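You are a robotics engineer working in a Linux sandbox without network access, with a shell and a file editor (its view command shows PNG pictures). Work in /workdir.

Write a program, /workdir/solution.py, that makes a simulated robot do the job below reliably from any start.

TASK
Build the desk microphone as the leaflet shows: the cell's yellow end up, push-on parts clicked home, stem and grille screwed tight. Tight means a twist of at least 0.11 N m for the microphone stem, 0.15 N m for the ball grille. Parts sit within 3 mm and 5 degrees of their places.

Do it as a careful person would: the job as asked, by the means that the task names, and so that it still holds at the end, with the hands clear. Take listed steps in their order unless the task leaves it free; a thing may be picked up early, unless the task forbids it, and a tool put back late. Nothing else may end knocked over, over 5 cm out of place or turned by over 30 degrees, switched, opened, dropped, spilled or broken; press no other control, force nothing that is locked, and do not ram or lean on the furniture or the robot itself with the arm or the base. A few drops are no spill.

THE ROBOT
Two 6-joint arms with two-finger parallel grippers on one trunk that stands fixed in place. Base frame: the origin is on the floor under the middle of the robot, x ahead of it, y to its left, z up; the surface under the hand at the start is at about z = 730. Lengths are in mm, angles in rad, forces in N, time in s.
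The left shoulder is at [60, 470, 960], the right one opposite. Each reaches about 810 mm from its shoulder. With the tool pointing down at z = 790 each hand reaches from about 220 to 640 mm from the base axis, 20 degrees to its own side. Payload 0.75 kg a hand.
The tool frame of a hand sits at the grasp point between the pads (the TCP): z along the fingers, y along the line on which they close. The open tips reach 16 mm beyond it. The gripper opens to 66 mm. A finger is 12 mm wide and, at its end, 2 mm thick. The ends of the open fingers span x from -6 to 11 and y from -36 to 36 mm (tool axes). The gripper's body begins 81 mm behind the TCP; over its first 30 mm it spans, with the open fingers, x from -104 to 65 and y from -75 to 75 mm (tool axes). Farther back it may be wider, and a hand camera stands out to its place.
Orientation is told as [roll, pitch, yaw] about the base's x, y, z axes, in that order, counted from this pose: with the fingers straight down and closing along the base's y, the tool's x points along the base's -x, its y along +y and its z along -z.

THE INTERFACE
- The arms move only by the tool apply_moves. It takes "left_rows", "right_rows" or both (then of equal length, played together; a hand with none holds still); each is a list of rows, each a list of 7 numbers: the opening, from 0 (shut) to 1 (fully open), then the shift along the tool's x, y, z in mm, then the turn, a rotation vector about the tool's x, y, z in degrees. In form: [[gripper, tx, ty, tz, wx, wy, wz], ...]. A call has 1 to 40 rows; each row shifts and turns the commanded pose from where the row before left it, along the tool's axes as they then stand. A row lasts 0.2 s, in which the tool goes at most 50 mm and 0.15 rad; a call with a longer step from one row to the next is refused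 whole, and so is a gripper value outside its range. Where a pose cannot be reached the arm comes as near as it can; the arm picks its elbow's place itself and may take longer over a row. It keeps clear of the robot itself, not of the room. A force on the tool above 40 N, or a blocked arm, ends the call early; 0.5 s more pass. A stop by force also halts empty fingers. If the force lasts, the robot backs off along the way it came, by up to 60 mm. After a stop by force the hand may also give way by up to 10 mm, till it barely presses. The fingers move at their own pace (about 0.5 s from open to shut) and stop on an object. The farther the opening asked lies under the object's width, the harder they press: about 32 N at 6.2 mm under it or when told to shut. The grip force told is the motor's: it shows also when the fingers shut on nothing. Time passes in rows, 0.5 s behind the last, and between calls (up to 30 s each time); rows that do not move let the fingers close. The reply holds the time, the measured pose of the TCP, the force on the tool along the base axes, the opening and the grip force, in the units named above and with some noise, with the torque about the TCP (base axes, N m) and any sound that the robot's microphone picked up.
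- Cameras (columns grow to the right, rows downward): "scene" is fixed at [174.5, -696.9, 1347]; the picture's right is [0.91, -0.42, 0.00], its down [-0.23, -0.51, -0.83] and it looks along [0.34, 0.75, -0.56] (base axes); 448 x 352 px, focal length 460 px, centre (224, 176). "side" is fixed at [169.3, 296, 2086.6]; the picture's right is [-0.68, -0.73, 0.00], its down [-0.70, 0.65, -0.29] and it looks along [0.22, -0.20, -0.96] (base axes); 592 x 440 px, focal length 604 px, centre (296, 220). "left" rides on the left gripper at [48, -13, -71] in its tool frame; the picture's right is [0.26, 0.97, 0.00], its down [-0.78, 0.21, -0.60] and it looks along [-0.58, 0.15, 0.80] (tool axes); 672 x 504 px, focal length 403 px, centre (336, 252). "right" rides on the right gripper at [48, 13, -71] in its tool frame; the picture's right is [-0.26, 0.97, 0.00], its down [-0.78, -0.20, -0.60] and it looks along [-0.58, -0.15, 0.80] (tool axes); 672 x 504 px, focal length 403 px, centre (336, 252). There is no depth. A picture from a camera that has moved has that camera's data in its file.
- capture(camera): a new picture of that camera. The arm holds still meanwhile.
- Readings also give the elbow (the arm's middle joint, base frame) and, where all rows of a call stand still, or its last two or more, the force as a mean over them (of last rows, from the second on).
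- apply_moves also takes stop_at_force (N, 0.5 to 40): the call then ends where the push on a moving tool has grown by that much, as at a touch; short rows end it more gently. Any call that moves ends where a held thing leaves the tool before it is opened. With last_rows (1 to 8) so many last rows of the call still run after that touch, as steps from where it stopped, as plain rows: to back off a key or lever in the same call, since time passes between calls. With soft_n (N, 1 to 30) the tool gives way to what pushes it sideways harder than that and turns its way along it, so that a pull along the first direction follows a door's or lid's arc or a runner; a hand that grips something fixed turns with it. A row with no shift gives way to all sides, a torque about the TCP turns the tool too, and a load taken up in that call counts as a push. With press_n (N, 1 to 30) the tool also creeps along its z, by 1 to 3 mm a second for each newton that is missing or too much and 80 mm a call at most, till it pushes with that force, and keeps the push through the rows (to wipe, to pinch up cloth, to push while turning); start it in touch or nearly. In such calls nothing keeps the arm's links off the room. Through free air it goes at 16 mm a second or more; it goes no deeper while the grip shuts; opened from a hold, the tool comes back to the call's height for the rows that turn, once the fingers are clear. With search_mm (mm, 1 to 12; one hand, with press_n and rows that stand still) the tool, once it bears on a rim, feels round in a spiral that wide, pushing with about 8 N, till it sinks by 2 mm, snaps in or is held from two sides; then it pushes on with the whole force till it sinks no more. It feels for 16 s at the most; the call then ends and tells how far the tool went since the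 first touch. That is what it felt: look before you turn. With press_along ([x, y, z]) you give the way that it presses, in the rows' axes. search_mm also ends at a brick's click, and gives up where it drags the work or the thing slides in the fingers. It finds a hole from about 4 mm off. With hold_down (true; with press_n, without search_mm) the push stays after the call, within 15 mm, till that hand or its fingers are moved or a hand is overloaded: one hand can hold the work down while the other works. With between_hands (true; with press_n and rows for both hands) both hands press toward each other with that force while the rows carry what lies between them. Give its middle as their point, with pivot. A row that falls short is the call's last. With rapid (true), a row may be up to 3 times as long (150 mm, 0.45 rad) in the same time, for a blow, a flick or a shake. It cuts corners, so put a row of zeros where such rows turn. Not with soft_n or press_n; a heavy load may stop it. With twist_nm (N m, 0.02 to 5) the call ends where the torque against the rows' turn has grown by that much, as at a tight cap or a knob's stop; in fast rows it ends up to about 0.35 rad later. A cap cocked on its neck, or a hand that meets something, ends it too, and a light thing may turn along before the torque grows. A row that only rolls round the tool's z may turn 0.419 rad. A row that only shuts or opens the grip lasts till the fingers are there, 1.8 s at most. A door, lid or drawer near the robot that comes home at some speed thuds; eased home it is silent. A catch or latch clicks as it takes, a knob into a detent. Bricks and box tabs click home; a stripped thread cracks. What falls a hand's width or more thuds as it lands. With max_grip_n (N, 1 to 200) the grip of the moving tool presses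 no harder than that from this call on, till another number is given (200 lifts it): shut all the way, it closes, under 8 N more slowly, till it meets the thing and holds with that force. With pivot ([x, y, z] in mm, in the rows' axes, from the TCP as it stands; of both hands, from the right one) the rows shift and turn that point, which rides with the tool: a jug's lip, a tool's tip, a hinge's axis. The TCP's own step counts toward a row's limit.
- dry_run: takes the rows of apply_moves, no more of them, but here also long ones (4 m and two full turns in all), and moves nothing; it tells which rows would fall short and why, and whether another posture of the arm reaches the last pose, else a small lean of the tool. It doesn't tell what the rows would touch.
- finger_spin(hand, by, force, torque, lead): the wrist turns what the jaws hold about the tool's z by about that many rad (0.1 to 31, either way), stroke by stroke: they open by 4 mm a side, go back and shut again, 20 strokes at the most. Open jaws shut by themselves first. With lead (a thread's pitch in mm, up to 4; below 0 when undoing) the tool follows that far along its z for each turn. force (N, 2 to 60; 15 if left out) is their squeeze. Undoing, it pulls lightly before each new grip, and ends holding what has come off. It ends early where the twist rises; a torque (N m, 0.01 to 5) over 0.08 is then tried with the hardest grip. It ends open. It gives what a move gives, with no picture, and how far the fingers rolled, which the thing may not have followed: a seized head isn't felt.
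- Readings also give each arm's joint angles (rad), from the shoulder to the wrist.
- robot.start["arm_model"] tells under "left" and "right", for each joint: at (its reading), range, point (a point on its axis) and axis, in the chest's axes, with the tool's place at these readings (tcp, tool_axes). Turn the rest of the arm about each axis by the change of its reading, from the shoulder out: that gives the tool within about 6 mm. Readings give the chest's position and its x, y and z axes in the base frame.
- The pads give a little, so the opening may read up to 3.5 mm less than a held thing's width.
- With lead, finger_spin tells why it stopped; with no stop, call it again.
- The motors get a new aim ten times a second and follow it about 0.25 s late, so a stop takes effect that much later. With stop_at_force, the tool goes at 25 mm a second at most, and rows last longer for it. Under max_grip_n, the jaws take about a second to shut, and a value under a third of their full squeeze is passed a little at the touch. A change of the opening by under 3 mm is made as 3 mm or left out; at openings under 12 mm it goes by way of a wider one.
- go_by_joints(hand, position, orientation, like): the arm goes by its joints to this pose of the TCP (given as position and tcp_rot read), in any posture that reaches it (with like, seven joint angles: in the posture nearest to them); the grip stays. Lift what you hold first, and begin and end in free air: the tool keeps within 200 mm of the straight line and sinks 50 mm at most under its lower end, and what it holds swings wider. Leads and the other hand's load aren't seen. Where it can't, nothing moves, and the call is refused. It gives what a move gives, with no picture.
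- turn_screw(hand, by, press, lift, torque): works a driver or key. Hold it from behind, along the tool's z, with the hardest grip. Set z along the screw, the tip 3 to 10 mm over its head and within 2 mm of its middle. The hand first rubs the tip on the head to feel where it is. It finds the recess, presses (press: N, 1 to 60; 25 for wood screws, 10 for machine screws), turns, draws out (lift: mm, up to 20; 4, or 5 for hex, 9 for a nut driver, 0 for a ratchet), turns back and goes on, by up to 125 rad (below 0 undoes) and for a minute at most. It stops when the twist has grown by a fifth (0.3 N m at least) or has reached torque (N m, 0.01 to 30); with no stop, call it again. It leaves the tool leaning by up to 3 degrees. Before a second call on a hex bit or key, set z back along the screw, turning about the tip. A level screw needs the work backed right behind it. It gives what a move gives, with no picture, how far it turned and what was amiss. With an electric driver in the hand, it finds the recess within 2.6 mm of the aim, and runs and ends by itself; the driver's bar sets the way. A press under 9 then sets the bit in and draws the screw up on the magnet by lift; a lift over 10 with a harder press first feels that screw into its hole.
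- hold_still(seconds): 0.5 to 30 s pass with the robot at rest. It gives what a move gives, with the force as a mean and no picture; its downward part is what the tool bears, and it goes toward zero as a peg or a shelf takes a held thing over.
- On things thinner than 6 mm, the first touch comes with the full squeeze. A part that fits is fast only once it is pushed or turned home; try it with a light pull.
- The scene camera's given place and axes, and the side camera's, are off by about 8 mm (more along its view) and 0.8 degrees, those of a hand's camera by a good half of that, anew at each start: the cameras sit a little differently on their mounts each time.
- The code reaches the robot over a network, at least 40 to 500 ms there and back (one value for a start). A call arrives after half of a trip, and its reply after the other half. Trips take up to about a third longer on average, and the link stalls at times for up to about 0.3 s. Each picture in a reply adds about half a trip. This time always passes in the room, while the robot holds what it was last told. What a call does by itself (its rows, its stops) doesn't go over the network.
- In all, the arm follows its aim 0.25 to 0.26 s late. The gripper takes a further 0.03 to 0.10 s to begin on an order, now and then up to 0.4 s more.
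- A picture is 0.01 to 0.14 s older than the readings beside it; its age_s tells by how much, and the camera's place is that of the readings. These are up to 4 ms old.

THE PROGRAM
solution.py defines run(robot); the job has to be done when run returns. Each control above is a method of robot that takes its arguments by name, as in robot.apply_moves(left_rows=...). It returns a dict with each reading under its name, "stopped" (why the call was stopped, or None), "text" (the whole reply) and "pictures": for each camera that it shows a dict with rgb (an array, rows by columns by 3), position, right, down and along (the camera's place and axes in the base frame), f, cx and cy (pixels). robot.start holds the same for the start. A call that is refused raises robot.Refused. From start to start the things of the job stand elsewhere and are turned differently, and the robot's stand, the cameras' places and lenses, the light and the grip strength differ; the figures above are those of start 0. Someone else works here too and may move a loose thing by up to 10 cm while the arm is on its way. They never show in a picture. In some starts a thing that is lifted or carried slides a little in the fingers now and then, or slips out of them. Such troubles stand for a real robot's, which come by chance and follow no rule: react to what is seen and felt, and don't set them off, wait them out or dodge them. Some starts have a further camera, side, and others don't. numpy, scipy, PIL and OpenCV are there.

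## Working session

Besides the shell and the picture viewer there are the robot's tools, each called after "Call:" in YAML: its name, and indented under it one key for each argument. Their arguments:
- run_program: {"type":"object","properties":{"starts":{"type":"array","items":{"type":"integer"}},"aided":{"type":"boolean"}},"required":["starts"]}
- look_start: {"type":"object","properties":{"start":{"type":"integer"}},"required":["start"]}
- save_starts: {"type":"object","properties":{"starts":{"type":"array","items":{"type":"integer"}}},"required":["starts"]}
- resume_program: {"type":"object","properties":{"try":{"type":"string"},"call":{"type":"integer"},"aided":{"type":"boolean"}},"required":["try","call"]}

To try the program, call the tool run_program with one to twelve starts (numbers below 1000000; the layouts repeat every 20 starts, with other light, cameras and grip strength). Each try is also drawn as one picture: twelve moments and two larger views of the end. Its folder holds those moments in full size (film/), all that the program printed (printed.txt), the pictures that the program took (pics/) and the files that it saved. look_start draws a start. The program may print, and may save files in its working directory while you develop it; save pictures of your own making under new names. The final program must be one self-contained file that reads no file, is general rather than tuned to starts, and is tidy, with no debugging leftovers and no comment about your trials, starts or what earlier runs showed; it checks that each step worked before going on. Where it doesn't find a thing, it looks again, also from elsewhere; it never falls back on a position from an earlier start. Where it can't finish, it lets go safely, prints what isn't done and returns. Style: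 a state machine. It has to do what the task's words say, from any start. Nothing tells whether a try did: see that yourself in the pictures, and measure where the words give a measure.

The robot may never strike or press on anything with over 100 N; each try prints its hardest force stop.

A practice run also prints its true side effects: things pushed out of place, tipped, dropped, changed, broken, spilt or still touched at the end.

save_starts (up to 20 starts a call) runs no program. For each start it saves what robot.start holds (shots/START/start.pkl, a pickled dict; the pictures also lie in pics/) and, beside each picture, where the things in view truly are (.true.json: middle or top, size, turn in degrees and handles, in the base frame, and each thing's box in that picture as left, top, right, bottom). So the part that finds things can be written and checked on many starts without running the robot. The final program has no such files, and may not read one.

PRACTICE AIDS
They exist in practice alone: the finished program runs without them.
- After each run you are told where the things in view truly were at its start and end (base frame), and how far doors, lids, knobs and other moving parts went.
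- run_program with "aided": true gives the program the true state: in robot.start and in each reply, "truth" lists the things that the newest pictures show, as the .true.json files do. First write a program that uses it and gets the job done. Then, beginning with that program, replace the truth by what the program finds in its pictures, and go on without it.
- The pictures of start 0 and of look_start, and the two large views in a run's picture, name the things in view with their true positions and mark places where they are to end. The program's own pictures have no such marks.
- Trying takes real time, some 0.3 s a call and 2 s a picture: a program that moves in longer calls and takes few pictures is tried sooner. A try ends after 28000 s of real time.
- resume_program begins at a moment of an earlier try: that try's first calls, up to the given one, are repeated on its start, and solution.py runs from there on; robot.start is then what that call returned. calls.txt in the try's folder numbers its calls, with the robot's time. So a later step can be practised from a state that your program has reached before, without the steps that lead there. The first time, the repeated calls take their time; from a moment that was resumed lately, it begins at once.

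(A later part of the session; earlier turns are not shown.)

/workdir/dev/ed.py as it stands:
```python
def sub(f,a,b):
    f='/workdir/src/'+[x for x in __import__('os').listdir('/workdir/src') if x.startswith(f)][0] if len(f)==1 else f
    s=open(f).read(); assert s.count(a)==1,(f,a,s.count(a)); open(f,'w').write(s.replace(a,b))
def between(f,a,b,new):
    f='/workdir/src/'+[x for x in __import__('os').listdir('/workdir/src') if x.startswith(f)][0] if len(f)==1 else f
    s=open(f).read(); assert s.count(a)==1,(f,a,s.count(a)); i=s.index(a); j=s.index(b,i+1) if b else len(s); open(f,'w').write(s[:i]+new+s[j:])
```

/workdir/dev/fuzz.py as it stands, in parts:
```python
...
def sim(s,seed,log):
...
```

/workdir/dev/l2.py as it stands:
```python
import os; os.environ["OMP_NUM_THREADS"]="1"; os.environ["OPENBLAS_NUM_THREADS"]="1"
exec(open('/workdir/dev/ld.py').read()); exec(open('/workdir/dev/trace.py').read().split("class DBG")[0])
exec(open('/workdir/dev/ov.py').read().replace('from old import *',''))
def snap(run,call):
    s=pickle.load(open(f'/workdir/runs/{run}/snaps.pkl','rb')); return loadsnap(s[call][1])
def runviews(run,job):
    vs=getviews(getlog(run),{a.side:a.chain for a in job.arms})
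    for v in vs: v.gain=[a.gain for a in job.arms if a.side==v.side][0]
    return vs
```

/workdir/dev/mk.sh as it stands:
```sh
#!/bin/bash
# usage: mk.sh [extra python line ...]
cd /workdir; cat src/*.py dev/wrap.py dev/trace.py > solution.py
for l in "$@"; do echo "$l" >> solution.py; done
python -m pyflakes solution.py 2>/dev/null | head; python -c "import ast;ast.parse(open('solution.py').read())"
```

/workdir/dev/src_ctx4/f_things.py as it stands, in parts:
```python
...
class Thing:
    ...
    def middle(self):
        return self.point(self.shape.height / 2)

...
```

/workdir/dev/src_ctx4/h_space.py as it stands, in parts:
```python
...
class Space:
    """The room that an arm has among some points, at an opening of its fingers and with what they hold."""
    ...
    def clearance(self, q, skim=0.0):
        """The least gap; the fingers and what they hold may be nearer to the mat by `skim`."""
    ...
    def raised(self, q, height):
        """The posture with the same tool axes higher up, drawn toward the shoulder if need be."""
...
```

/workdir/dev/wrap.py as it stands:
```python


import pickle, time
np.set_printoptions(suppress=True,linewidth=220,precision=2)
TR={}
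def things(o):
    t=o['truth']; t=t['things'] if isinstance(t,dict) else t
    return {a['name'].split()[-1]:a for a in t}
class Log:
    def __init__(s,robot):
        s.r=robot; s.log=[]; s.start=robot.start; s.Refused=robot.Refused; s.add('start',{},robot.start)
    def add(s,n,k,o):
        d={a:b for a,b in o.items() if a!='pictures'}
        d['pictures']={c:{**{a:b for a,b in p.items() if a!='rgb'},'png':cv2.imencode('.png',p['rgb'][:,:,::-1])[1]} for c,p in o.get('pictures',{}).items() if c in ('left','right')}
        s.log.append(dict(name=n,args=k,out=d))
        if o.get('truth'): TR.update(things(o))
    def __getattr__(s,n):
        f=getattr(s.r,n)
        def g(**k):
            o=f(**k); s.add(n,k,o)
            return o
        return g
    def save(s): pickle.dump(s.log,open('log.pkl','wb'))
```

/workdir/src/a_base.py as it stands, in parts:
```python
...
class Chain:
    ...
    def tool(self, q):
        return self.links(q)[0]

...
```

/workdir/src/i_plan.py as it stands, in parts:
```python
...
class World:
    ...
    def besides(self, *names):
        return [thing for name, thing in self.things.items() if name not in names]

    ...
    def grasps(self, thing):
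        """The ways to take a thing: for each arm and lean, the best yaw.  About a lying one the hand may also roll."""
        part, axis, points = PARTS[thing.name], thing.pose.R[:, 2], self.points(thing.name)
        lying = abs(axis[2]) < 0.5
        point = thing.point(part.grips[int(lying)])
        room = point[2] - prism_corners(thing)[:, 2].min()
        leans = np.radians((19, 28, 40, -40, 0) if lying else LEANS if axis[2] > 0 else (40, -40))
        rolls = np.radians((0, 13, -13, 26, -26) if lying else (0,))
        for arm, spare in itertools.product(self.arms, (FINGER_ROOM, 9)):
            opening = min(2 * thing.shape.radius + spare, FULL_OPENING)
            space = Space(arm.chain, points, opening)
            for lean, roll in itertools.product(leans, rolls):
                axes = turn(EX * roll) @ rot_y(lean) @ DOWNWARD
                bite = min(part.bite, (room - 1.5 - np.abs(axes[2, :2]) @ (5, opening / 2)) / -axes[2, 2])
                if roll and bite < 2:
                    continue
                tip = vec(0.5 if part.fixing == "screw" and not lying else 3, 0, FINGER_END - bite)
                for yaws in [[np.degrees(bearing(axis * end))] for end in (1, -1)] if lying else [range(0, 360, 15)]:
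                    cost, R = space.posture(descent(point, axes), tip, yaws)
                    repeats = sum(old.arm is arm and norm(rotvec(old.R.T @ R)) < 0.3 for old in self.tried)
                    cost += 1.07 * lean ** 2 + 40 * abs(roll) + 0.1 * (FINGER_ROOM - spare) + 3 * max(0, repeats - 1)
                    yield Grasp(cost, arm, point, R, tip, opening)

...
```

```bash
cd /workdir; grep -A12 "^ 233 == fetch" runs/046_start62/dbg.txt | cut -c1-200;  grep -A6 "^ 190 == fetch" runs/046_start66/dbg.txt | cut -c1-200; python - <<'E'
exec(open('/workdir/dev/ed.py').read())
sub('i','(5, opening / 2)) / -axes[2, 2])','(5, thing.shape.radius)) / -axes[2, 2])')
E
dev/mk.sh "$(cat dev/rolled.txt)" "ROLLS=dict(stem=13,barrel=13)" "STOP=lambda n,j: n=='offer' and j.name=='stem'" "RESUME=('046_start62',233)"
```

```text
 233 == fetch stem t=357
 233   plan stem left cost 4.1 lean 31 open 37 q [ 0.94  0.6   1.92 -0.39  1.08 -0.8 ] 
 238   search stem [304.6 280.4 749.1] ax [-0.402 -0.916 -0.006] e0.50 c0.96 n276 m0.43 true [303. 280. 750.] tilt 90 yaw 156.0 
 251   lower l to [298.1 265.8 749. ] miss [ 0.5 -0.1  1.6] n11 trim [ 4.9 -0.9  6.9 -5.5 10.4  0.8] F[-3.9  1.5 23.2] w35.8 
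 252   !! TROUBLE the left hand has not got hold of the stem @ shut_on < take < fetch
 252 == recover stem t=381
 257 == survey stem t=388
 280 == identify stem t=426
 280   align x3 base [289.8  34.2 752.3] ax [0. 0. 1.] moved [ 1.8 -1.8  0.3] e0.62 c0.95 n971 m0.57 true [287.  35. 758.] tilt 0 yaw -66.0 
 280   align x3 base [289.9  34.2 752.4] ax [0. 0. 1.] moved [ 0.  -0.1  0.1] e0.61 c0.95 n978 m0.56 true [287.  35. 758.] tilt 0 yaw -66.0 
 280   align x3 base [289.9  34.2 752.3] ax [0. 0. 1.] moved [ 0.1  0.1 -0.1] e0.62 c0.95 n971 m0.57 true [287.  35. 758.] tilt 0 yaw -66.0 
 280   align x3 base [289.9  34.2 752.5] ax [0. 0. 1.] moved [-0.  -0.1  0.1] e0.61 c0.95 n977 m0.56 true [287.  35. 758.] tilt 0 yaw -66.0 
 280   search barrel [421.9 253.9 754.7] ax [-0.114  0.993  0.001] e0.30 c0.91 n255 m0.24 true [420. 254. 755.] tilt 90 yaw 7.0 (4.4s)
 190 == fetch stem t=263
 190   plan stem left cost 3.6 lean 31 open 37 q [ 0.54  0.78  1.51 -0.44  1.25 -0.19] 
 195   search stem [441.9 344.1 750.2] ax [ 0.521 -0.853 -0.006] e0.52 c0.91 n283 m0.43 true [438. 347. 750.] tilt 90 yaw -149.0 
 207   lower l to [450.2 330.5 750.2] miss [ 1.1 -0.8  2.3] n10 trim [-0.8 -0.4 -1.8 -2.5 18.7  5. ] F[-4.   0.1 15.5] w36.8 
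 208   !! TROUBLE the left hand has not got hold of the stem @ shut_on < take < fetch
 208 == recover stem t=282
 213 == survey stem t=288
```

Call:
resume_program:
  try: "046_start62"
  call: 233
  aided: true

```text
start 62: the program ran to its end; ended at 583 s after 139 calls; force stops 0; side effects: mic stem is still touched; picture: runs/047_start62/film.png
truly, at the start (base frame, mm): microphone cell middle [324.0, -19.0, 765.0], turned -107.0 degrees; channel colour ring middle [319.0, -293.0, 745.0], turned -103.0 degrees; gain wheel knob middle [525.0, 195.0, 748.0], turned 148.0 degrees; talk button cap middle [409.0, 322.0, 748.0], turned 71.0 degrees; microphone stem middle [305.0, 279.0, 750.0], turned -114.0 degrees; microphone barrel middle [400.0, 251.0, 756.0], turned -81.0 degrees; ball grille middle [543.0, -322.0, 768.0], turned 130.0 degrees; microphone capsule middle [464.0, -160.0, 753.0], turned -147.0 degrees; microphone base middle [423.0, -50.0, 758.0], turned -90.0 degrees; microphone work board middle [478.0, -50.0, 750.0], turned -90.0 degrees; microphone leaflet middle [642.0, -50.0, 873.0], turned -90.0 degrees
truly, at the end (base frame, mm): microphone cell middle [288.0, -133.0, 765.0], turned -123.0 degrees; channel colour ring middle [319.0, -293.0, 745.0], turned -103.0 degrees; gain wheel knob middle [254.0, 50.0, 774.0], turned 26.0 degrees; talk button cap middle [277.0, -1.0, 773.0], turned -110.0 degrees; microphone stem middle [262.0, 204.0, 815.0], turned -29.0 degrees; microphone barrel middle [420.0, 254.0, 755.0], turned 7.0 degrees; ball grille middle [543.0, -322.0, 768.0], turned 130.0 degrees; microphone capsule middle [464.0, -160.0, 753.0], turned -147.0 degrees; microphone base middle [287.0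, 34.0, 758.0], turned -66.0 degrees; microphone work board middle [478.0, -50.0, 750.0], turned -90.0 degrees
```

```bash
cd /workdir; grep "==\|lower\|shut\|TROUBLE\|plan" runs/047_start62/dbg.txt | cut -c1-200; cat /tmp/fz3.txt | wc -l; awk 'length>25' /tmp/fz3.txt | cut -c1-520
```

```text
 233 == choose knob t=357
 233 == fetch stem t=357
 233   plan stem left cost 4.1 lean 31 open 37 q [ 0.94  0.6   1.93 -0.39  1.07 -0.8 ] 
 249   lower l to [298.1 265.8 749.5] miss [ 1.  -0.3  2.6] n9 trim [ 1.4 -1.7  5.2  3.7  0.3  1.5] F[-7.   3.9 26.8] w35.4 
 249   !! TROUBLE the left hand met something on its way down @ come_down < take < fetch
 249 == recover stem t=378
 254 == survey stem t=384
 277 == identify stem t=423
 277 == choose stem t=423
 277 == fetch stem t=423
 277   plan stem left cost 12.5 lean 23 open 37 q [0.76 0.5  2.08 0.51 0.77 1.48] 
 294   lower l to [249.8 189.4 750.3] miss [ 0.4 -0.2  2.4] n9 trim [ 3.4 -3.8  3.4  2.6 10.5  5.8] F[-1.6  6.2 22.1] w35.8 
 295   shut l stem at [253.3 187.7 750.7] F[ 0.4  3.5 13.9] w19.9 grip 33.1 
 297 == carry stem t=479
 297 == set_down stem t=479
 304   lower l to [316.  204.  757.6] miss [-0.7 -0.1  0.1] n5 trim [ 3.7 -1.1  8.3  2.5 -0.9  6. ] F[ 0.6 -0.5  0.8] w19.8 
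 314 == choose stem t=503
 314 == fetch stem t=503
 314   plan stem left cost 3.9 lean 31 open 37 q [0.54 0.6  1.92 0.6  0.93 1.25] 
 332   lower l to [320.  201.4 750.7] miss [1.4 0.5 2.1] n11 trim [-9.9  1.1 -5.8 11.5 38.4 -9.2] F[-3.6  4.9 11.9] w36.2 
 333   shut l stem at [321.9 201.2 751. ] F[-0.6  3.  10. ] w19.4 grip 32.5 
 335 == carry stem t=532
 335 == set_down stem t=532
 344   lower l to [268.  204.  800.7] miss [-0.9  0.6 -0.5] n7 trim [ 1.9 -2.9  5.3  7.3  9.2 -8.5] F[-2.1  2.1  1.9] w19.4 
 352 == choose stem t=557
 352 == fetch stem t=557
 352   plan stem left cost 0.1 lean 0 open 37 q [ 0.93  0.29  2.16 -0.03  0.69 -0.31] 
 367   lower l to [265.4 204.2 790.9] miss [-0.5  0.7 -0. ] n8 trim [ 4.9 -4.   4.3 -8.3  2.9  3.6] F[-1.3  1.2  0.2] w37.0 
 368   shut l stem at [265.  204.9 791. ] F[-0.9  1.5  0.8] w19.4 grip 32.8 
 370 == carry stem t=582
 370 == offer stem t=582
75
```

```bash
cd /workdir; python - <<'E'
exec(open('/workdir/dev/ed.py').read())
sub('i','(5, thing.shape.radius)) / -axes[2, 2])','(5, opening / 2)) / -axes[2, 2])')
E
cd dev; timeout 570 python fuzz.py "[(s,k) for k in range(16,20) for s in range(20)]" > /tmp/fz4.txt; cat /tmp/fz3.txt /tmp/fz4.txt | wc -l; awk 'length>25' /tmp/fz3.txt /tmp/fz4.txt | cut -c1-520
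```

```text
191
0 12 FAIL Trouble('the left arm has no clear way') @ ['sim:70', 'carry:31', 'inspect:31', 'travel:22', 'go:18', 'route:120'] [495.  50.]->[358.  80.] left | cap:l0>stand[460. 216.] c3.9 | barrel:l28>stand[304. 240.] c3.6 | DRAG | cap:l0>seat c0.6 | knob:l0>seat c0.7 | stem:l28>stand[412. 240.] c3.6 | stem:l0>seat c0.0 | barrel:l0>seat c0.0 | cell:r35>seat c0.7 | ring:l25>seat c0.4
```

```bash
cd /workdir/dev; cat > /tmp/p2.py <<'E'
import sys; sys.argv=['x']
src=open('/workdir/dev/fuzz.py').read().split("if __name__")[0]; exec(src)
np.set_printoptions(precision=2)
_r=Space.route
def rr(s,a,b,p):
    try: return _r(s,a,b,p)
    except Trouble:
        print(a,b,s.chain.tool(a).p,s.chain.tool(b).p,s.clearance(a),s.clearance(b),[round(s.clearance(s.raised(a,h))) for h in (50,110,180)],[round(s.clearance(s.raised(b,h))) for h in (50,110,180)]); raise
Space.route=rr
try: sim(0,12,[])
except Exception as e: print(e)
print([(t.name,t.middle.round()) for t in sim.W.besides()])
E
python /tmp/p2.py | sed 's/np.float64//g; s/array//g'
```

```text
[ 1.22  0.86  1.03 -0.38  1.11  1.23] [ 1.15  0.47  1.75 -0.49  0.78  1.35] [323.97 -72.04 837.17] [311.31  51.91 837.17] 50.884003847482944 17.02369700004114 [65, 97, 99] [14, 27, 90]
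the left arm has no clear way
[('base', ([338.,  68., 752.])), ('capsule', ([390., -50., 754.])), ('grille', ([ 567., -222.,  768.])), ('cap', ([328.,  33., 773.])), ('knob', ([305.,  84., 774.])), ('stem', ([358.,  77., 800.])), ('barrel', ([358.,  77., 868.])), ('cell', ([358.,  77., 892.])), ('ring', ([358.,  77., 889.]))]
```

```bash
cd /workdir; pkill -f fuzz.py; cat src/*.py > solution.py; python -c "import solution"; awk 'length>120' solution.py; md5sum solution.py
```

```text
05023d54cae1190b70da4d76c7bc0ab1  solution.py
```

Call:
run_program:
  starts: [108,109,110,111,112,113,114]

```text
start 108: the program ran to its end; ended at 1596 s after 1009 calls; force stops 0; side effects: none; picture: runs/048_start108/film.png
truly, at the start (base frame, mm): microphone cell middle [422.0, -274.0, 765.0], turned -163.0 degrees; channel colour ring middle [307.0, -46.0, 745.0], turned 21.0 degrees; gain wheel knob middle [374.0, 242.0, 748.0], turned 15.0 degrees; talk button cap middle [316.0, 81.0, 748.0], turned 116.0 degrees; microphone stem middle [302.0, 349.0, 750.0], turned 125.0 degrees; microphone barrel middle [469.0, 441.0, 756.0], turned -153.0 degrees; ball grille middle [505.0, -196.0, 768.0], turned 141.0 degrees; microphone capsule middle [486.0, -269.0, 753.0], turned 73.0 degrees; microphone base middle [423.0, 100.0, 758.0], turned -90.0 degrees; microphone work board middle [478.0, 100.0, 750.0], turned -90.0 degrees; microphone leaflet middle [642.0, 100.0, 873.0], turned -90.0 degrees
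truly, at the end (base frame, mm): microphone cell middle [305.0, 79.0, 893.0], turned -166.0 degrees; channel colour ring middle [306.0, 78.0, 889.0], turned -3.0 degrees; gain wheel knob middle [257.0, 102.0, 774.0], turned 55.0 degrees; talk button cap middle [262.0, 46.0, 773.0], turned 177.0 degrees; microphone stem middle [305.0, 78.0, 800.0], turned 5.0 degrees; microphone barrel middle [305.0, 78.0, 868.0], turned -46.0 degrees; ball grille middle [305.0, 79.0, 922.0], turned 116.0 degrees; microphone capsule middle [305.0, 79.0, 918.0], turned 66.0 degrees; microphone base middle [283.0, 76.0, 758.0], turned -86.0 degrees
The microphone is built.

start 109: the program ran to its end; ended at 1208 s after 881 calls; force stops 0; side effects: none; picture: runs/048_start109/film.png
truly, at the start (base frame, mm): microphone cell middle [374.0, -396.0, 765.0], turned 154.0 degrees; channel colour ring middle [428.0, -196.0, 745.0], turned 57.0 degrees; gain wheel knob middle [549.0, 72.0, 748.0], turned -37.0 degrees; talk button cap middle [414.0, 215.0, 748.0], turned 132.0 degrees; microphone stem middle [486.0, 113.0, 750.0], turned -166.0 degrees; microphone barrel middle [374.0, 290.0, 756.0], turned 49.0 degrees; ball grille middle [554.0, -313.0, 768.0], turned -136.0 degrees; microphone capsule middle [488.0, 50.0, 753.0], turned 174.0 degrees; microphone base middle [473.0, -50.0, 758.0], turned -90.0 degrees; microphone work board middle [528.0, -50.0, 750.0], turned -90.0 degrees; microphone leaflet middle [692.0, -50.0, 873.0], turned -90.0 degrees
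truly, at the end (base frame, mm): microphone cell middle [345.0, 92.0, 894.0], turned -44.0 degrees; channel colour ring middle [344.0, 92.0, 890.0], turned 173.0 degrees; gain wheel knob middle [306.0, 54.0, 774.0], turned -99.0 degrees; talk button cap middle [360.0, 40.0, 773.0], turned 87.0 degrees; microphone stem middle [345.0, 91.0, 800.0], turned 35.0 degrees; microphone barrel middle [345.0, 92.0, 868.0], turned -72.0 degrees; ball grille middle [345.0, 92.0, 923.0], turned -35.0 degrees; microphone capsule middle [345.0, 92.0, 919.0], turned -132.0 degrees
The microphone is built.

start 110: the program ran to its end; ended at 1783 s after 1049 calls; force stops 0; side effects: none; picture: runs/048_start110/film.png
truly, at the start (base frame, mm): microphone cell middle [291.0, -49.0, 765.0], turned -151.0 degrees; channel colour ring middle [514.0, -197.0, 745.0], turned 98.0 degrees; gain wheel knob middle [508.0, 201.0, 748.0], turned -97.0 degrees; talk button cap middle [388.0, 398.0, 748.0], turned 66.0 degrees; microphone stem middle [525.0, 347.0, 750.0], turned 126.0 degrees; microphone barrel middle [427.0, 472.0, 756.0], turned 171.0 degrees; ball grille middle [351.0, -242.0, 768.0], turned -13.0 degrees; microphone capsule middle [392.0, -59.0, 753.0], turned -141.0 degrees; microphone base middle [423.0, 100.0, 758.0], turned -90.0 degrees; microphone work board middle [478.0, 100.0, 750.0], turned -90.0 degrees; microphone leaflet middle [642.0, 100.0, 873.0], turned -90.0 degrees
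truly, at the end (base frame, mm): microphone cell middle [346.0, 66.0, 893.0], turned -87.0 degrees; channel colour ring middle [346.0, 65.0, 889.0], turned -126.0 degrees; gain wheel knob middle [300.0, 91.0, 774.0], turned 54.0 degrees; talk button cap middle [302.0, 35.0, 773.0], turned -41.0 degrees; microphone stem middle [347.0, 65.0, 800.0], turned -11.0 degrees; microphone barrel middle [347.0, 65.0, 868.0], turned 1.0 degrees; ball grille middle [346.0, 66.0, 922.0], turned -90.0 degrees; microphone capsule middle [346.0, 66.0, 918.0], turned -153.0 degrees; microphone base middle [325.0, 64.0, 758.0], turned -88.0 degrees
The microphone is built.

start 111: the program ran to its end; ended at 979 s after 812 calls; force stops 0; side effects: none; picture: runs/048_start111/film.png
truly, at the start (base frame, mm): microphone cell middle [466.0, -96.0, 765.0], turned 103.0 degrees; channel colour ring middle [497.0, -271.0, 745.0], turned 168.0 degrees; gain wheel knob middle [333.0, 108.0, 748.0], turned -64.0 degrees; talk button cap middle [298.0, 245.0, 748.0], turned 142.0 degrees; microphone stem middle [379.0, 137.0, 750.0], turned 169.0 degrees; microphone barrel middle [412.0, 306.0, 756.0], turned 50.0 degrees; ball grille middle [306.0, -217.0, 768.0], turned -7.0 degrees; microphone capsule middle [518.0, -322.0, 753.0], turned -51.0 degrees; microphone base middle [423.0, 0.0, 758.0], turned -90.0 degrees; microphone work board middle [478.0, 0.0, 750.0], turned -90.0 degrees; microphone leaflet middle [642.0, 0.0, 873.0], turned -90.0 degrees
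truly, at the end (base frame, mm): microphone cell middle [303.0, 38.0, 893.0], turned 127.0 degrees; channel colour ring middle [303.0, 38.0, 889.0], turned -86.0 degrees; gain wheel knob middle [254.0, 61.0, 774.0], turned -3.0 degrees; talk button cap middle [260.0, 5.0, 773.0], turned 68.0 degrees; microphone stem middle [303.0, 38.0, 800.0], turned 7.0 degrees; microphone barrel middle [303.0, 38.0, 868.0], turned 67.0 degrees; ball grille middle [304.0, 38.0, 922.0], turned -114.0 degrees; microphone capsule middle [304.0, 38.0, 918.0], turned -54.0 degrees
The microphone is built.

start 112: the program ran to its end; ended at 1526 s after 944 calls; force stops 0; side effects: none; picture: runs/048_start112/film.png
truly, at the start (base frame, mm): microphone cell middle [485.0, -333.0, 765.0], turned -21.0 degrees; channel colour ring middle [562.0, -311.0, 745.0], turned -43.0 degrees; gain wheel knob middle [418.0, -5.0, 748.0], turned -123.0 degrees; talk button cap middle [436.0, 127.0, 748.0], turned -21.0 degrees; microphone stem middle [560.0, 368.0, 750.0], turned -7.0 degrees; microphone barrel middle [521.0, 152.0, 756.0], turned -161.0 degrees; ball grille middle [552.0, -191.0, 768.0], turned 124.0 degrees; microphone capsule middle [390.0, -319.0, 753.0], turned 180.0 degrees; microphone base middle [523.0, 0.0, 758.0], turned -90.0 degrees; microphone work board middle [578.0, 0.0, 750.0], turned -90.0 degrees; microphone leaflet middle [742.0, 0.0, 873.0], turned -90.0 degrees
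truly, at the end (base frame, mm): microphone cell middle [398.0, 78.0, 893.0], turned -72.0 degrees; channel colour ring middle [399.0, 79.0, 889.0], turned -62.0 degrees; gain wheel knob middle [350.0, 99.0, 774.0], turned 42.0 degrees; talk button cap middle [357.0, 44.0, 773.0], turned -106.0 degrees; microphone stem middle [399.0, 78.0, 800.0], turned 17.0 degrees; microphone barrel middle [399.0, 78.0, 868.0], turned 111.0 degrees; ball grille middle [398.0, 78.0, 922.0], turned 82.0 degrees; microphone capsule middle [398.0, 78.0, 918.0], turned 116.0 degrees
The microphone is built.

start 113: the program ran to its end; ended at 1058 s after 843 calls; force stops 0; side effects: none; picture: runs/048_start113/film.png
truly, at the start (base frame, mm): microphone cell middle [349.0, -148.0, 765.0], turned -153.0 degrees; channel colour ring middle [360.0, -306.0, 745.0], turned -105.0 degrees; gain wheel knob middle [449.0, 193.0, 748.0], turned -168.0 degrees; talk button cap middle [292.0, 54.0, 748.0], turned 39.0 degrees; microphone stem middle [415.0, 326.0, 750.0], turned -127.0 degrees; microphone barrel middle [514.0, 198.0, 756.0], turned 2.0 degrees; ball grille middle [421.0, -216.0, 768.0], turned -36.0 degrees; microphone capsule middle [290.0, -332.0, 753.0], turned 92.0 degrees; microphone base middle [423.0, -50.0, 758.0], turned -90.0 degrees; microphone work board middle [478.0, -50.0, 750.0], turned -90.0 degrees; microphone leaflet middle [642.0, -50.0, 873.0], turned -90.0 degrees
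truly, at the end (base frame, mm): microphone cell middle [306.0, 44.0, 894.0], turned -16.0 degrees; channel colour ring middle [307.0, 44.0, 890.0], turned -143.0 degrees; gain wheel knob middle [253.0, 48.0, 774.0], turned 120.0 degrees; talk button cap middle [277.0, -2.0, 773.0], turned -2.0 degrees; microphone stem middle [306.0, 43.0, 800.0], turned 19.0 degrees; microphone barrel middle [306.0, 44.0, 868.0], turned 9.0 degrees; ball grille middle [307.0, 45.0, 923.0], turned 46.0 degrees; microphone capsule middle [307.0, 45.0, 919.0], turned -98.0 degrees
The microphone is built.

start 114: the program ran to its end; ended at 1095 s after 831 calls; force stops 0; side effects: none; picture: runs/048_start114/film.png
truly, at the start (base frame, mm): microphone cell middle [391.0, -169.0, 765.0], turned 46.0 degrees; channel colour ring middle [325.0, -312.0, 745.0], turned -117.0 degrees; gain wheel knob middle [453.0, 54.0, 748.0], turned -38.0 degrees; talk button cap middle [490.0, 109.0, 748.0], turned -164.0 degrees; microphone stem middle [399.0, 149.0, 750.0], turned -162.0 degrees; microphone barrel middle [438.0, 312.0, 756.0], turned 52.0 degrees; ball grille middle [537.0, -313.0, 768.0], turned 97.0 degrees; microphone capsule middle [486.0, -399.0, 753.0], turned -9.0 degrees; microphone base middle [423.0, -50.0, 758.0], turned -90.0 degrees; microphone work board middle [478.0, -50.0, 750.0], turned -90.0 degrees; microphone leaflet middle [642.0, -50.0, 873.0], turned -90.0 degrees
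truly, at the end (base frame, mm): microphone cell middle [304.0, 48.0, 893.0], turned -127.0 degrees; channel colour ring middle [303.0, 48.0, 889.0], turned 56.0 degrees; gain wheel knob middle [249.0, 50.0, 774.0], turned -144.0 degrees; talk button cap middle [276.0, 1.0, 773.0], turned -164.0 degrees; microphone stem middle [303.0, 47.0, 800.0], turned 7.0 degrees; microphone barrel middle [304.0, 48.0, 868.0], turned 14.0 degrees; ball grille middle [304.0, 49.0, 922.0], turned 79.0 degrees; microphone capsule middle [304.0, 49.0, 919.0], turned -21.0 degrees
The microphone is built.
```

Call:
run_program:
  starts: [115,116,117,118,119,120,125]

```text
start 115: the program ran to its end; ended at 1613 s after 997 calls; force stops 0; side effects: none; picture: runs/049_start115/film.png
truly, at the start (base frame, mm): microphone cell middle [391.0, -63.0, 765.0], turned -9.0 degrees; channel colour ring middle [496.0, -256.0, 745.0], turned 39.0 degrees; gain wheel knob middle [363.0, 224.0, 748.0], turned 18.0 degrees; talk button cap middle [469.0, 198.0, 748.0], turned -93.0 degrees; microphone stem middle [411.0, 253.0, 750.0], turned 177.0 degrees; microphone barrel middle [520.0, 384.0, 756.0], turned 38.0 degrees; ball grille middle [310.0, 47.0, 768.0], turned -165.0 degrees; microphone capsule middle [385.0, -216.0, 753.0], turned -46.0 degrees; microphone base middle [423.0, 100.0, 758.0], turned -90.0 degrees; microphone work board middle [478.0, 100.0, 750.0], turned -90.0 degrees; microphone leaflet middle [642.0, 100.0, 873.0], turned -90.0 degrees
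truly, at the end (base frame, mm): channel colour ring middle [300.0, 38.0, 889.0], turned 155.0 degrees; gain wheel knob middle [253.0, 64.0, 774.0], turned 141.0 degrees; talk button cap middle [254.0, 8.0, 773.0], turned -137.0 degrees; microphone stem middle [299.0, 37.0, 800.0], turned 65.0 degrees; microphone barrel middle [300.0, 37.0, 868.0], turned 125.0 degrees; ball grille middle [300.0, 38.0, 922.0], turned -149.0 degrees; microphone capsule middle [300.0, 38.0, 918.0], turned 87.0 degrees
The microphone is built.

start 116: the program ran to its end; ended at 1123 s after 888 calls; force stops 0; side effects: none; picture: runs/049_start116/film.png
truly, at the start (base frame, mm): microphone cell middle [412.0, -210.0, 765.0], turned 104.0 degrees; channel colour ring middle [307.0, -265.0, 745.0], turned -109.0 degrees; gain wheel knob middle [340.0, 234.0, 748.0], turned 97.0 degrees; talk button cap middle [320.0, 369.0, 748.0], turned -23.0 degrees; microphone stem middle [419.0, 370.0, 750.0], turned 62.0 degrees; microphone barrel middle [398.0, 209.0, 756.0], turned -138.0 degrees; ball grille middle [417.0, -125.0, 768.0], turned 59.0 degrees; microphone capsule middle [348.0, -131.0, 753.0], turned 49.0 degrees; microphone base middle [423.0, 0.0, 758.0], turned -90.0 degrees; microphone work board middle [478.0, 0.0, 750.0], turned -90.0 degrees; microphone leaflet middle [642.0, 0.0, 873.0], turned -90.0 degrees
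truly, at the end (base frame, mm): microphone cell middle [306.0, 42.0, 893.0], turned 75.0 degrees; channel colour ring middle [306.0, 43.0, 889.0], turned 131.0 degrees; gain wheel knob middle [258.0, 67.0, 774.0], turned 39.0 degrees; talk button cap middle [263.0, 12.0, 773.0], turned 23.0 degrees; microphone stem middle [306.0, 43.0, 800.0], turned 54.0 degrees; microphone barrel middle [306.0, 42.0, 868.0], turned -65.0 degrees; ball grille middle [306.0, 42.0, 922.0], turned 14.0 degrees; microphone capsule middle [306.0, 42.0, 918.0], turned 136.0 degrees
The microphone is built.

start 117: the program ran to its end; ended at 814 s after 539 calls; force stops 2, the hardest at 40 N; side effects: none; picture: runs/049_start117/film.png
truly, at the start (base frame, mm): microphone cell middle [335.0, 12.0, 765.0], turned 163.0 degrees; channel colour ring middle [501.0, -388.0, 745.0], turned -66.0 degrees; gain wheel knob middle [526.0, 166.0, 748.0], turned -60.0 degrees; talk button cap middle [317.0, -81.0, 748.0], turned 135.0 degrees; microphone stem middle [447.0, 238.0, 750.0], turned 39.0 degrees; microphone barrel middle [413.0, 169.0, 756.0], turned -43.0 degrees; ball grille middle [375.0, -224.0, 768.0], turned -100.0 degrees; microphone capsule middle [299.0, -39.0, 753.0], turned -105.0 degrees; microphone base middle [423.0, -100.0, 758.0], turned -90.0 degrees; microphone work board middle [478.0, -100.0, 750.0], turned -90.0 degrees; microphone leaflet middle [642.0, -100.0, 873.0], turned -90.0 degrees
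truly, at the end (base frame, mm): microphone cell middle [230.0, 221.0, 765.0], turned 174.0 degrees; channel colour ring middle [501.0, -388.0, 745.0], turned -66.0 degrees; gain wheel knob middle [526.0, 166.0, 748.0], turned -60.0 degrees; talk button cap middle [325.0, 110.0, 773.0], turned 110.0 degrees; microphone stem middle [449.0, 235.0, 751.0], turned -51.0 degrees; microphone barrel middle [530.0, 233.0, 755.0], turned 163.0 degrees; ball grille middle [375.0, -224.0, 768.0], turned -100.0 degrees; microphone capsule middle [267.0, -97.0, 753.0], turned -86.0 degrees; microphone base middle [334.0, 74.0, 758.0], turned 144.0 degrees
Stopped because the base is not where it was. Not done: cap, knob, stem, barrel, cell, ring, capsule, grille.

start 118: the program ran to its end; ended at 1163 s after 872 calls; force stops 0; side effects: none; picture: runs/049_start118/film.png
truly, at the start (base frame, mm): microphone cell middle [361.0, -104.0, 765.0], turned -111.0 degrees; channel colour ring middle [483.0, -188.0, 745.0], turned -72.0 degrees; gain wheel knob middle [344.0, 238.0, 748.0], turned 5.0 degrees; talk button cap middle [419.0, 227.0, 748.0], turned -32.0 degrees; microphone stem middle [464.0, 298.0, 750.0], turned -66.0 degrees; microphone barrel middle [296.0, 318.0, 756.0], turned -127.0 degrees; ball grille middle [373.0, -174.0, 768.0], turned -101.0 degrees; microphone capsule middle [346.0, -68.0, 753.0], turned 178.0 degrees; microphone base middle [373.0, 100.0, 758.0], turned -90.0 degrees; microphone leaflet middle [592.0, 100.0, 873.0], turned -90.0 degrees; microphone work board middle [428.0, 100.0, 750.0], turned -90.0 degrees
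truly, at the end (base frame, mm): microphone cell middle [281.0, 41.0, 893.0], turned 33.0 degrees; channel colour ring middle [281.0, 42.0, 889.0], turned -61.0 degrees; gain wheel knob middle [243.0, 81.0, 774.0], turned 5.0 degrees; talk button cap middle [228.0, 27.0, 773.0], turned -151.0 degrees; microphone stem middle [280.0, 42.0, 800.0], turned 13.0 degrees; microphone barrel middle [281.0, 42.0, 868.0], turned -45.0 degrees; ball grille middle [281.0, 41.0, 922.0], turned 1.0 degrees; microphone capsule middle [281.0, 41.0, 918.0], turned 83.0 degrees
The microphone is built.

start 119: the program ran to its end; ended at 1204 s after 952 calls; force stops 1, the hardest at 40 N; side effects: none; picture: runs/049_start119/film.png
truly, at the start (base frame, mm): microphone cell middle [351.0, 60.0, 765.0], turned 163.0 degrees; channel colour ring middle [422.0, -234.0, 745.0], turned 149.0 degrees; gain wheel knob middle [375.0, 342.0, 741.0], turned 2.0 degrees; talk button cap middle [450.0, 184.0, 748.0], turned -153.0 degrees; microphone stem middle [508.0, 216.0, 750.0], turned 91.0 degrees; microphone barrel middle [430.0, 262.0, 756.0], turned 39.0 degrees; ball grille middle [505.0, -243.0, 768.0], turned -85.0 degrees; microphone capsule middle [405.0, -404.0, 753.0], turned 150.0 degrees; microphone base middle [423.0, -50.0, 758.0], turned -90.0 degrees; microphone work board middle [478.0, -50.0, 750.0], turned -90.0 degrees; microphone leaflet middle [642.0, -50.0, 873.0], turned -90.0 degrees
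truly, at the end (base frame, mm): microphone cell middle [295.0, 43.0, 893.0], turned 178.0 degrees; channel colour ring middle [296.0, 44.0, 889.0], turned 102.0 degrees; gain wheel knob middle [241.0, 36.0, 774.0], turned -21.0 degrees; talk button cap middle [276.0, -8.0, 773.0], turned -108.0 degrees; microphone stem middle [295.0, 43.0, 800.0], turned 1.0 degrees; microphone barrel middle [295.0, 43.0, 868.0], turned 64.0 degrees; ball grille middle [294.0, 43.0, 922.0], turned -4.0 degrees; microphone capsule middle [294.0, 43.0, 918.0], turned 74.0 degrees
The microphone is built.

start 120: the program ran to its end; ended at 1386 s after 1121 calls; force stops 0; side effects: none; picture: runs/049_start120/film.png
truly, at the start (base frame, mm): microphone cell middle [504.0, -329.0, 765.0], turned 100.0 degrees; channel colour ring middle [367.0, -157.0, 745.0], turned 122.0 degrees; gain wheel knob middle [432.0, 282.0, 748.0], turned -44.0 degrees; talk button cap middle [339.0, 24.0, 748.0], turned -111.0 degrees; microphone stem middle [364.0, 361.0, 750.0], turned 39.0 degrees; microphone barrel middle [356.0, 130.0, 756.0], turned 9.0 degrees; ball grille middle [572.0, -218.0, 768.0], turned -109.0 degrees; microphone capsule middle [393.0, -57.0, 753.0], turned 159.0 degrees; microphone base middle [473.0, 50.0, 758.0], turned -90.0 degrees; microphone work board middle [528.0, 50.0, 750.0], turned -90.0 degrees
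truly, at the end (base frame, mm): microphone cell middle [349.0, 65.0, 893.0], turned -154.0 degrees; channel colour ring middle [348.0, 65.0, 889.0], turned -138.0 degrees; gain wheel knob middle [296.0, 75.0, 774.0], turned -80.0 degrees; talk button cap middle [316.0, 22.0, 773.0], turned 114.0 degrees; microphone stem middle [349.0, 65.0, 800.0], turned 1.0 degrees; microphone barrel middle [349.0, 65.0, 868.0], turned 11.0 degrees; ball grille middle [349.0, 66.0, 922.0], turned -130.0 degrees; microphone capsule middle [349.0, 66.0, 918.0], turned -132.0 degrees
The microphone is built.

start 125: the program ran to its end; ended at 1204 s after 904 calls; force stops 0; side effects: none; picture: runs/049_start125/film.png
truly, at the start (base frame, mm): microphone cell middle [315.0, -240.0, 765.0], turned 123.0 degrees; channel colour ring middle [496.0, -143.0, 745.0], turned -10.0 degrees; gain wheel knob middle [401.0, 316.0, 748.0], turned 76.0 degrees; talk button cap middle [350.0, -128.0, 748.0], turned -48.0 degrees; microphone stem middle [351.0, 328.0, 750.0], turned 140.0 degrees; microphone barrel middle [321.0, 140.0, 756.0], turned -126.0 degrees; ball grille middle [466.0, -317.0, 768.0], turned -21.0 degrees; microphone capsule middle [416.0, -125.0, 753.0], turned -9.0 degrees; microphone base middle [423.0, 0.0, 758.0], turned -90.0 degrees; microphone work board middle [478.0, 0.0, 750.0], turned -90.0 degrees; microphone leaflet middle [642.0, 0.0, 873.0], turned -90.0 degrees
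truly, at the end (base frame, mm): channel colour ring middle [310.0, 47.0, 890.0], turned 51.0 degrees; gain wheel knob middle [260.0, 64.0, 774.0], turned 62.0 degrees; talk button cap middle [270.0, 9.0, 773.0], turned -4.0 degrees; microphone stem middle [310.0, 45.0, 800.0], turned 5.0 degrees; microphone barrel middle [310.0, 46.0, 868.0], turned -15.0 degrees; ball grille middle [310.0, 47.0, 922.0], turned 95.0 degrees
The microphone is built.
```

```bash
cd /workdir; dev/mk.sh; cat runs/049_start117/printed.txt | tail -5; grep -v "apply_moves$\|capture$" runs/049_start117/calls.txt | head -30; grep -v "apply_moves$\|capture$" runs/049_start119/calls.txt | head
```

```text
Stopped because the base is not where it was. Not done: cap, knob, stem, barrel, cell, ring, capsule, grille.
2 1.7 s go_by_joints
5 6.4 s go_by_joints
196 281.3 s go_by_joints
275 413.2 s go_by_joints
318 465.4 s go_by_joints
437 656.8 s go_by_joints
2 1.5 s go_by_joints
5 5.4 s go_by_joints
195 271.8 s go_by_joints
```

View /workdir/runs/049_start117/film.png

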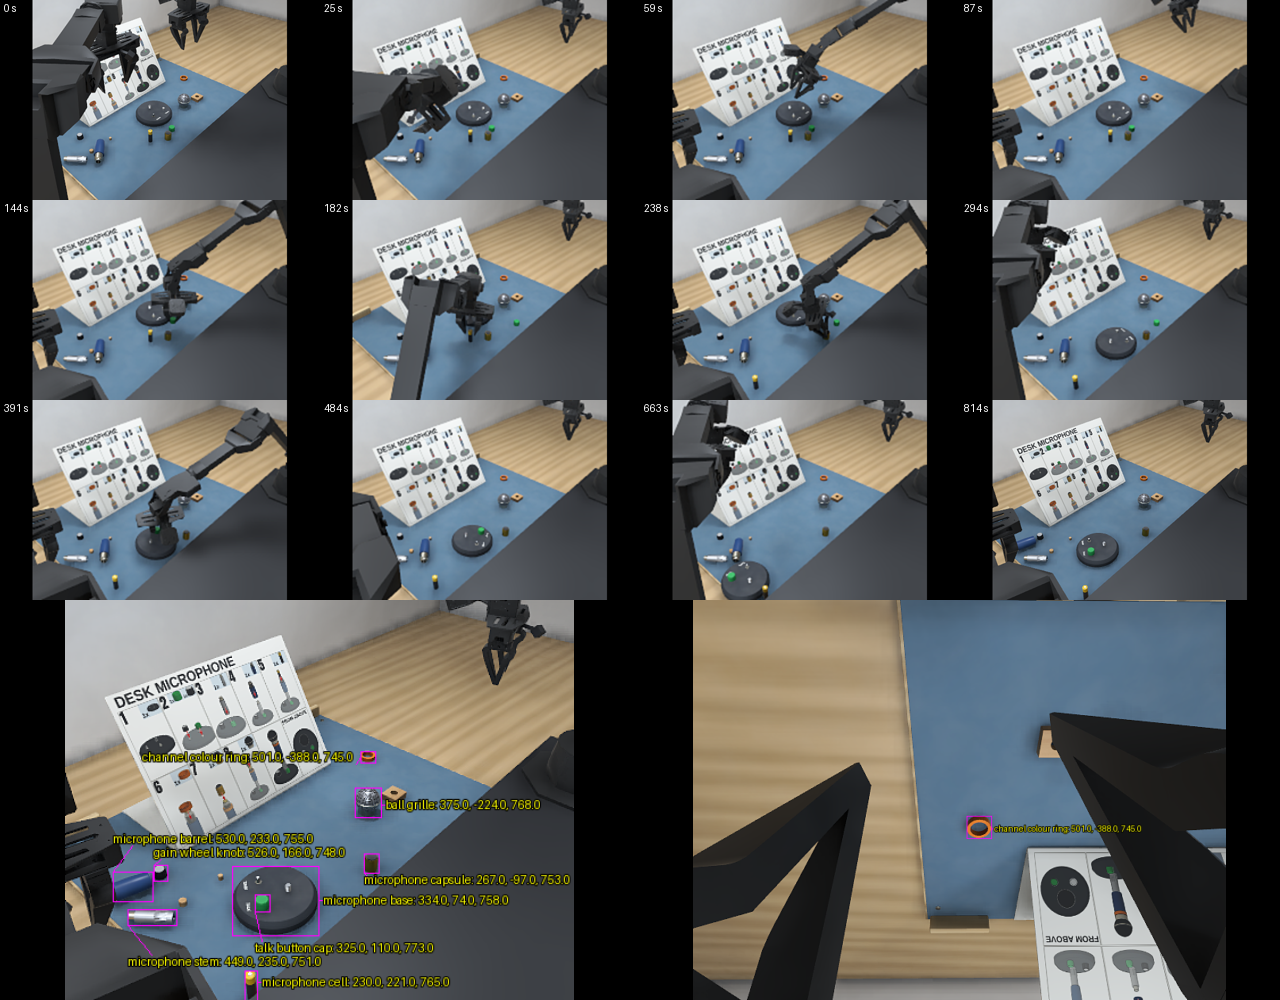

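Call:
run_program:
  starts: [117,119]
  aided: true

```text
start 117: the program ran to its end; ended at 1033 s after 735 calls; force stops 0; side effects: none; picture: runs/050_start117/film.png
truly, at the start (base frame, mm): microphone cell middle [335.0, 12.0, 765.0], turned 163.0 degrees; channel colour ring middle [501.0, -388.0, 745.0], turned -66.0 degrees; gain wheel knob middle [526.0, 166.0, 748.0], turned -60.0 degrees; talk button cap middle [317.0, -81.0, 748.0], turned 135.0 degrees; microphone stem middle [447.0, 238.0, 750.0], turned 39.0 degrees; microphone barrel middle [413.0, 169.0, 756.0], turned -43.0 degrees; ball grille middle [375.0, -224.0, 768.0], turned -100.0 degrees; microphone capsule middle [299.0, -39.0, 753.0], turned -105.0 degrees; microphone base middle [423.0, -100.0, 758.0], turned -90.0 degrees; microphone work board middle [478.0, -100.0, 750.0], turned -90.0 degrees; microphone leaflet middle [642.0, -100.0, 873.0], turned -90.0 degrees
truly, at the end (base frame, mm): microphone cell middle [278.0, 215.0, 765.0], turned 163.0 degrees; channel colour ring middle [501.0, -388.0, 745.0], turned -66.0 degrees; gain wheel knob middle [526.0, 166.0, 748.0], turned -60.0 degrees; talk button cap middle [256.0, -204.0, 748.0], turned 18.0 degrees; microphone stem middle [446.0, 240.0, 750.0], turned 129.0 degrees; microphone barrel middle [402.0, 156.0, 756.0], turned -133.0 degrees; ball grille middle [375.0, -224.0, 768.0], turned -100.0 degrees; microphone capsule middle [255.0, -83.0, 753.0], turned -74.0 degrees
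Stopped because the cap takes too many tries. Not done: cap, knob, stem, barrel, cell, ring, capsule, grille.

start 119: the program ran to its end; ended at 1169 s after 946 calls; force stops 0; side effects: none; picture: runs/050_start119/film.png
truly, at the start (base frame, mm): microphone cell middle [351.0, 60.0, 765.0], turned 163.0 degrees; channel colour ring middle [422.0, -234.0, 745.0], turned 149.0 degrees; gain wheel knob middle [375.0, 342.0, 741.0], turned 2.0 degrees; talk button cap middle [450.0, 184.0, 748.0], turned -153.0 degrees; microphone stem middle [508.0, 216.0, 750.0], turned 91.0 degrees; microphone barrel middle [430.0, 262.0, 756.0], turned 39.0 degrees; ball grille middle [505.0, -243.0, 768.0], turned -85.0 degrees; microphone capsule middle [405.0, -404.0, 753.0], turned 150.0 degrees; microphone base middle [423.0, -50.0, 758.0], turned -90.0 degrees; microphone work board middle [478.0, -50.0, 750.0], turned -90.0 degrees; microphone leaflet middle [642.0, -50.0, 873.0], turned -90.0 degrees
truly, at the end (base frame, mm): microphone cell middle [294.0, 46.0, 893.0], turned 160.0 degrees; channel colour ring middle [294.0, 47.0, 889.0], turned 92.0 degrees; gain wheel knob middle [240.0, 47.0, 774.0], turned -34.0 degrees; talk button cap middle [268.0, -1.0, 773.0], turned -152.0 degrees; microphone stem middle [294.0, 46.0, 800.0], turned 9.0 degrees; microphone barrel middle [294.0, 46.0, 868.0], turned 48.0 degrees; ball grille middle [294.0, 46.0, 922.0], turned -5.0 degrees; microphone capsule middle [294.0, 46.0, 918.0], turned 70.0 degrees
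The microphone is built.
```

```bash
cd /workdir; dev/sum.sh 050; grep -v "align\|lower\|push\|shut" runs/050_start117/dbg.txt | cut -c1-170 | sed -n 1,90p
```

```text
--- 050_start117
| cap@60: F D | cell@102: F D | capsule@138: F D | @178: drag | cap@209: F O O [263 the cap does not sit in the hand as it should] R D F O [325 the cap does not go onto its place] R D F O O O [438 the cap does not go onto its place] R D F O O O [565 the cap does not go onto its place] R D F O O [638 the cap does not sit in the hand as it should] R D F O [704 the cap does not go onto its place] R D
   END cap:z-25 knob:z-26 stem:z-50,t90 barrel:z-112,xy-44-84,t90 cell:z-128 ring:z-144 capsule:z-165 grille:z-154,xy-71-464
--- 050_start119
| cell@60: F D | @96: drag | cap@129: F O C | knob@179: F F D F O C | stem@274: F D F O S C | barrel@401: F F D F O C | cell@489: F O C | ring@544: F O C | capsule@608: F O C P C | grille@691: F [710 the right arm was stopped: stopped in row 3 (right hand): the held thing left the tool; the commanded pose is now the measured one] R SV F O S C ST C finish t=1162 n=943
   END cap:z+0 knob:z+0 stem:z+0 barrel:z+0,xy+0+0 cell:z+0 ring:z+0 capsule:z+0 grille:z+0,xy+0+0
   0 == calibrate  t=0
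  60 == identify  t=92
  60   search barrel [415.4 169.2 755.4] ax [-0.736  0.677  0.005] e0.25 c0.88 n346 m0.20 true [413. 169. 756.] tilt 90 yaw -43.0 (4.0s)
  60   search grille [ 377.1 -222.2  769.5] ax [0. 0. 1.] e0.39 c0.94 n166 m0.31 true [ 375. -224.  768.] tilt 0 yaw -100.0 (4.3s)
  60   search stem [449.2 238.5 750.2] ax [0.777 0.629 0.001] e0.33 c0.95 n224 m0.28 true [447. 238. 750.] tilt 90 yaw 39.0 (3.3s)
  60   search ring [ 503.2 -388.   744.8] ax [0. 0. 1.] e0.73 c0.87 n147 m0.52 true [ 501. -388.  745.] tilt 0 yaw -66.0 (2.5s)
  60   search cap [319.1 -80.8 748.2] ax [0. 0. 1.] e0.53 c0.92 n155 m0.41 true [317. -81. 748.] tilt 0 yaw 135.0 (2.9s)
  60   search cell [337.3  11.9 764.1] ax [0. 0. 1.] e0.56 c0.61 n228 m0.30 true [335.  12. 765.] tilt 0 yaw 163.0 (2.8s)
  60   search capsule [300.7 -38.9 753.7] ax [0. 0. 1.] e0.44 c0.63 n302 m0.25 true [299. -39. 753.] tilt 0 yaw -105.0 (3.7s)
  60   search knob [528.9 166.7 747.2] ax [0. 0. 1.] e0.60 c0.87 n115 m0.41 true [526. 166. 748.] tilt 0 yaw -60.0 (4.0s)
  60 == choose  t=92
  60   berth [310.   48.  764.7] from [447.3 -99.7 764.7] 
  60 == fetch cap t=92
  60   plan cap right cost 4.8 lean 0 open 38 q [ 1.    0.69  1.58  0.    0.87 -1.39] (3.8s)
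  65   search cap [318.4 -80.6 747.7] ax [0. 0. 1.] e0.71 c0.96 n174 m0.58 true [317. -81. 748.] tilt 0 yaw 135.0 
  82 == carry cap t=146
  82   dest stand [ 280.  -168.   744.6] cost 4.3 slant 1 
  82 == set_down cap t=146
 102 == choose cap t=168
 102 == fetch cell t=168
 102   plan cell left cost 3.2 lean 0 open 30 q [ 1.03  0.86  1.14 -0.01  1.16  0.04] 
 108   search cell [336.7  12.  764.8] ax [0. 0. 1.] e0.70 c0.62 n327 m0.40 true [335.  12. 765.] tilt 0 yaw 163.0 
 120 == carry cell t=192
 120   dest stand [280.  216.  777.2] cost 3.1 slant 0 
 120 == set_down cell t=192
 138 == choose cell t=209
 138 == fetch capsule t=209
 138   plan capsule right cost 3.9 lean 20 open 40 q [0.94 0.9  1.19 0.3  1.28 0.8 ] 
 144   search capsule [301.4 -37.9 749.6] ax [0. 0. 1.] e0.39 c0.75 n308 m0.27 true [299. -39. 753.] tilt 0 yaw -105.0 
 159 == carry capsule t=235
 159   dest stand [256.  -84.  755.2] cost 3.7 slant 20 
 159 == set_down capsule t=235
 178 == choose capsule t=254
 178 == drag  t=254
 209 == choose  t=291
 209 == fetch cap t=291
 209   plan cap right cost 0.9 lean 0 open 38 q [0.94 0.47 2.   0.01 0.66 0.39] 
 214   search cap [ 283.3 -164.3  747.1] ax [0. 0. 1.] e0.64 c0.95 n155 m0.51 true [ 281. -166.  748.] tilt 0 yaw 60.0 
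 227 == carry cap t=311
 227   dest seat [309.7 -11.7 772.7] cost 1.1 slant 0 
 227 == offer cap t=311
 259 == carry cap t=371
 259   dest seat [310.6  -8.  769. ] cost 1.1 slant 0 
 259 == offer cap t=371
 263   !! TROUBLE the cap does not sit in the hand as it should @ watch_held < offer
 263 == recover cap t=374
 266 == carry cap t=378
 266   dest stand [ 376.  -108.   743.6] cost 3.8 slant 0 
 266 == set_down cap t=378
 280 == choose cap t=394
 280 == fetch cap t=394
 280   plan cap right cost 0.8 lean 0 open 38 q [0.86 0.72 1.49 0.   0.92 0.04] 
 285   search cap [ 374.3 -107.5  747.7] ax [-0. -0.  1.] e0.70 c0.96 n171 m0.57 true [ 372. -109.  748.] tilt 0 yaw 65.0 
 299 == carry cap t=413
 299   dest seat [310.6  -8.  770.4] cost 1.0 slant -1 
 299 == offer cap t=413
 325   !! TROUBLE the cap does not go onto its place @ offer
 325 == recover cap t=456
 328 == carry cap t=458
 328   dest stand [ 328.  -132.   744.9] cost 4.1 slant -1 
 328 == set_down cap t=458
 344 == choose cap t=477
 344 == fetch cap t=477
 344   plan cap right cost 0.8 lean 0 open 38 q [0.91 0.6  1.74 0.   0.79 0.09] 
 349   search cap [ 331.8 -128.7  748.5] ax [0. 0. 1.] e0.68 c0.94 n166 m0.54 true [ 330. -130.  748.] tilt 0 yaw 63.0 
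 362 == carry cap t=496
 362   dest seat [310.9  -8.3 770.9] cost 1.0 slant 1 
 362 == offer cap t=496
 388 == carry cap t=538
 388   dest seat [311.1  -8.3 771.1] cost 1.0 slant 0 
 388 == offer cap t=538
 413 == carry cap t=577
 413   dest seat [310.9  -8.3 770.9] cost 1.0 slant -4 
 413 == offer cap t=577
 438   !! TROUBLE the cap does not go onto its place @ offer
 438 == recover cap t=616
 441 == carry cap t=619
 441   dest stand [ 412.  -132.   745.1] cost 4.5 slant -10 (2.1s)
 441 == set_down cap t=619
 458 == choose cap t=641
 458 == fetch cap t=641
 458   plan cap right cost 0.8 lean 0 open 38 q [ 0.77  0.75  1.44  0.    0.94 -0.05] 
 463   search cap [ 418.1 -129.8  748. ] ax [ 0. -0.  1.] e0.65 c0.96 n170 m0.53 true [ 416. -131.  748.] tilt 0 yaw 4.0 
 476 == carry cap t=661
 476   dest seat [310.7  -8.4 769.4] cost 1.1 slant 0 
 476 == offer cap t=661
 502 == carry cap t=704
 502   dest seat [310.9  -8.5 769.3] cost 1.1 slant 0 
 502 == offer cap t=704
 532 == carry cap t=755
```

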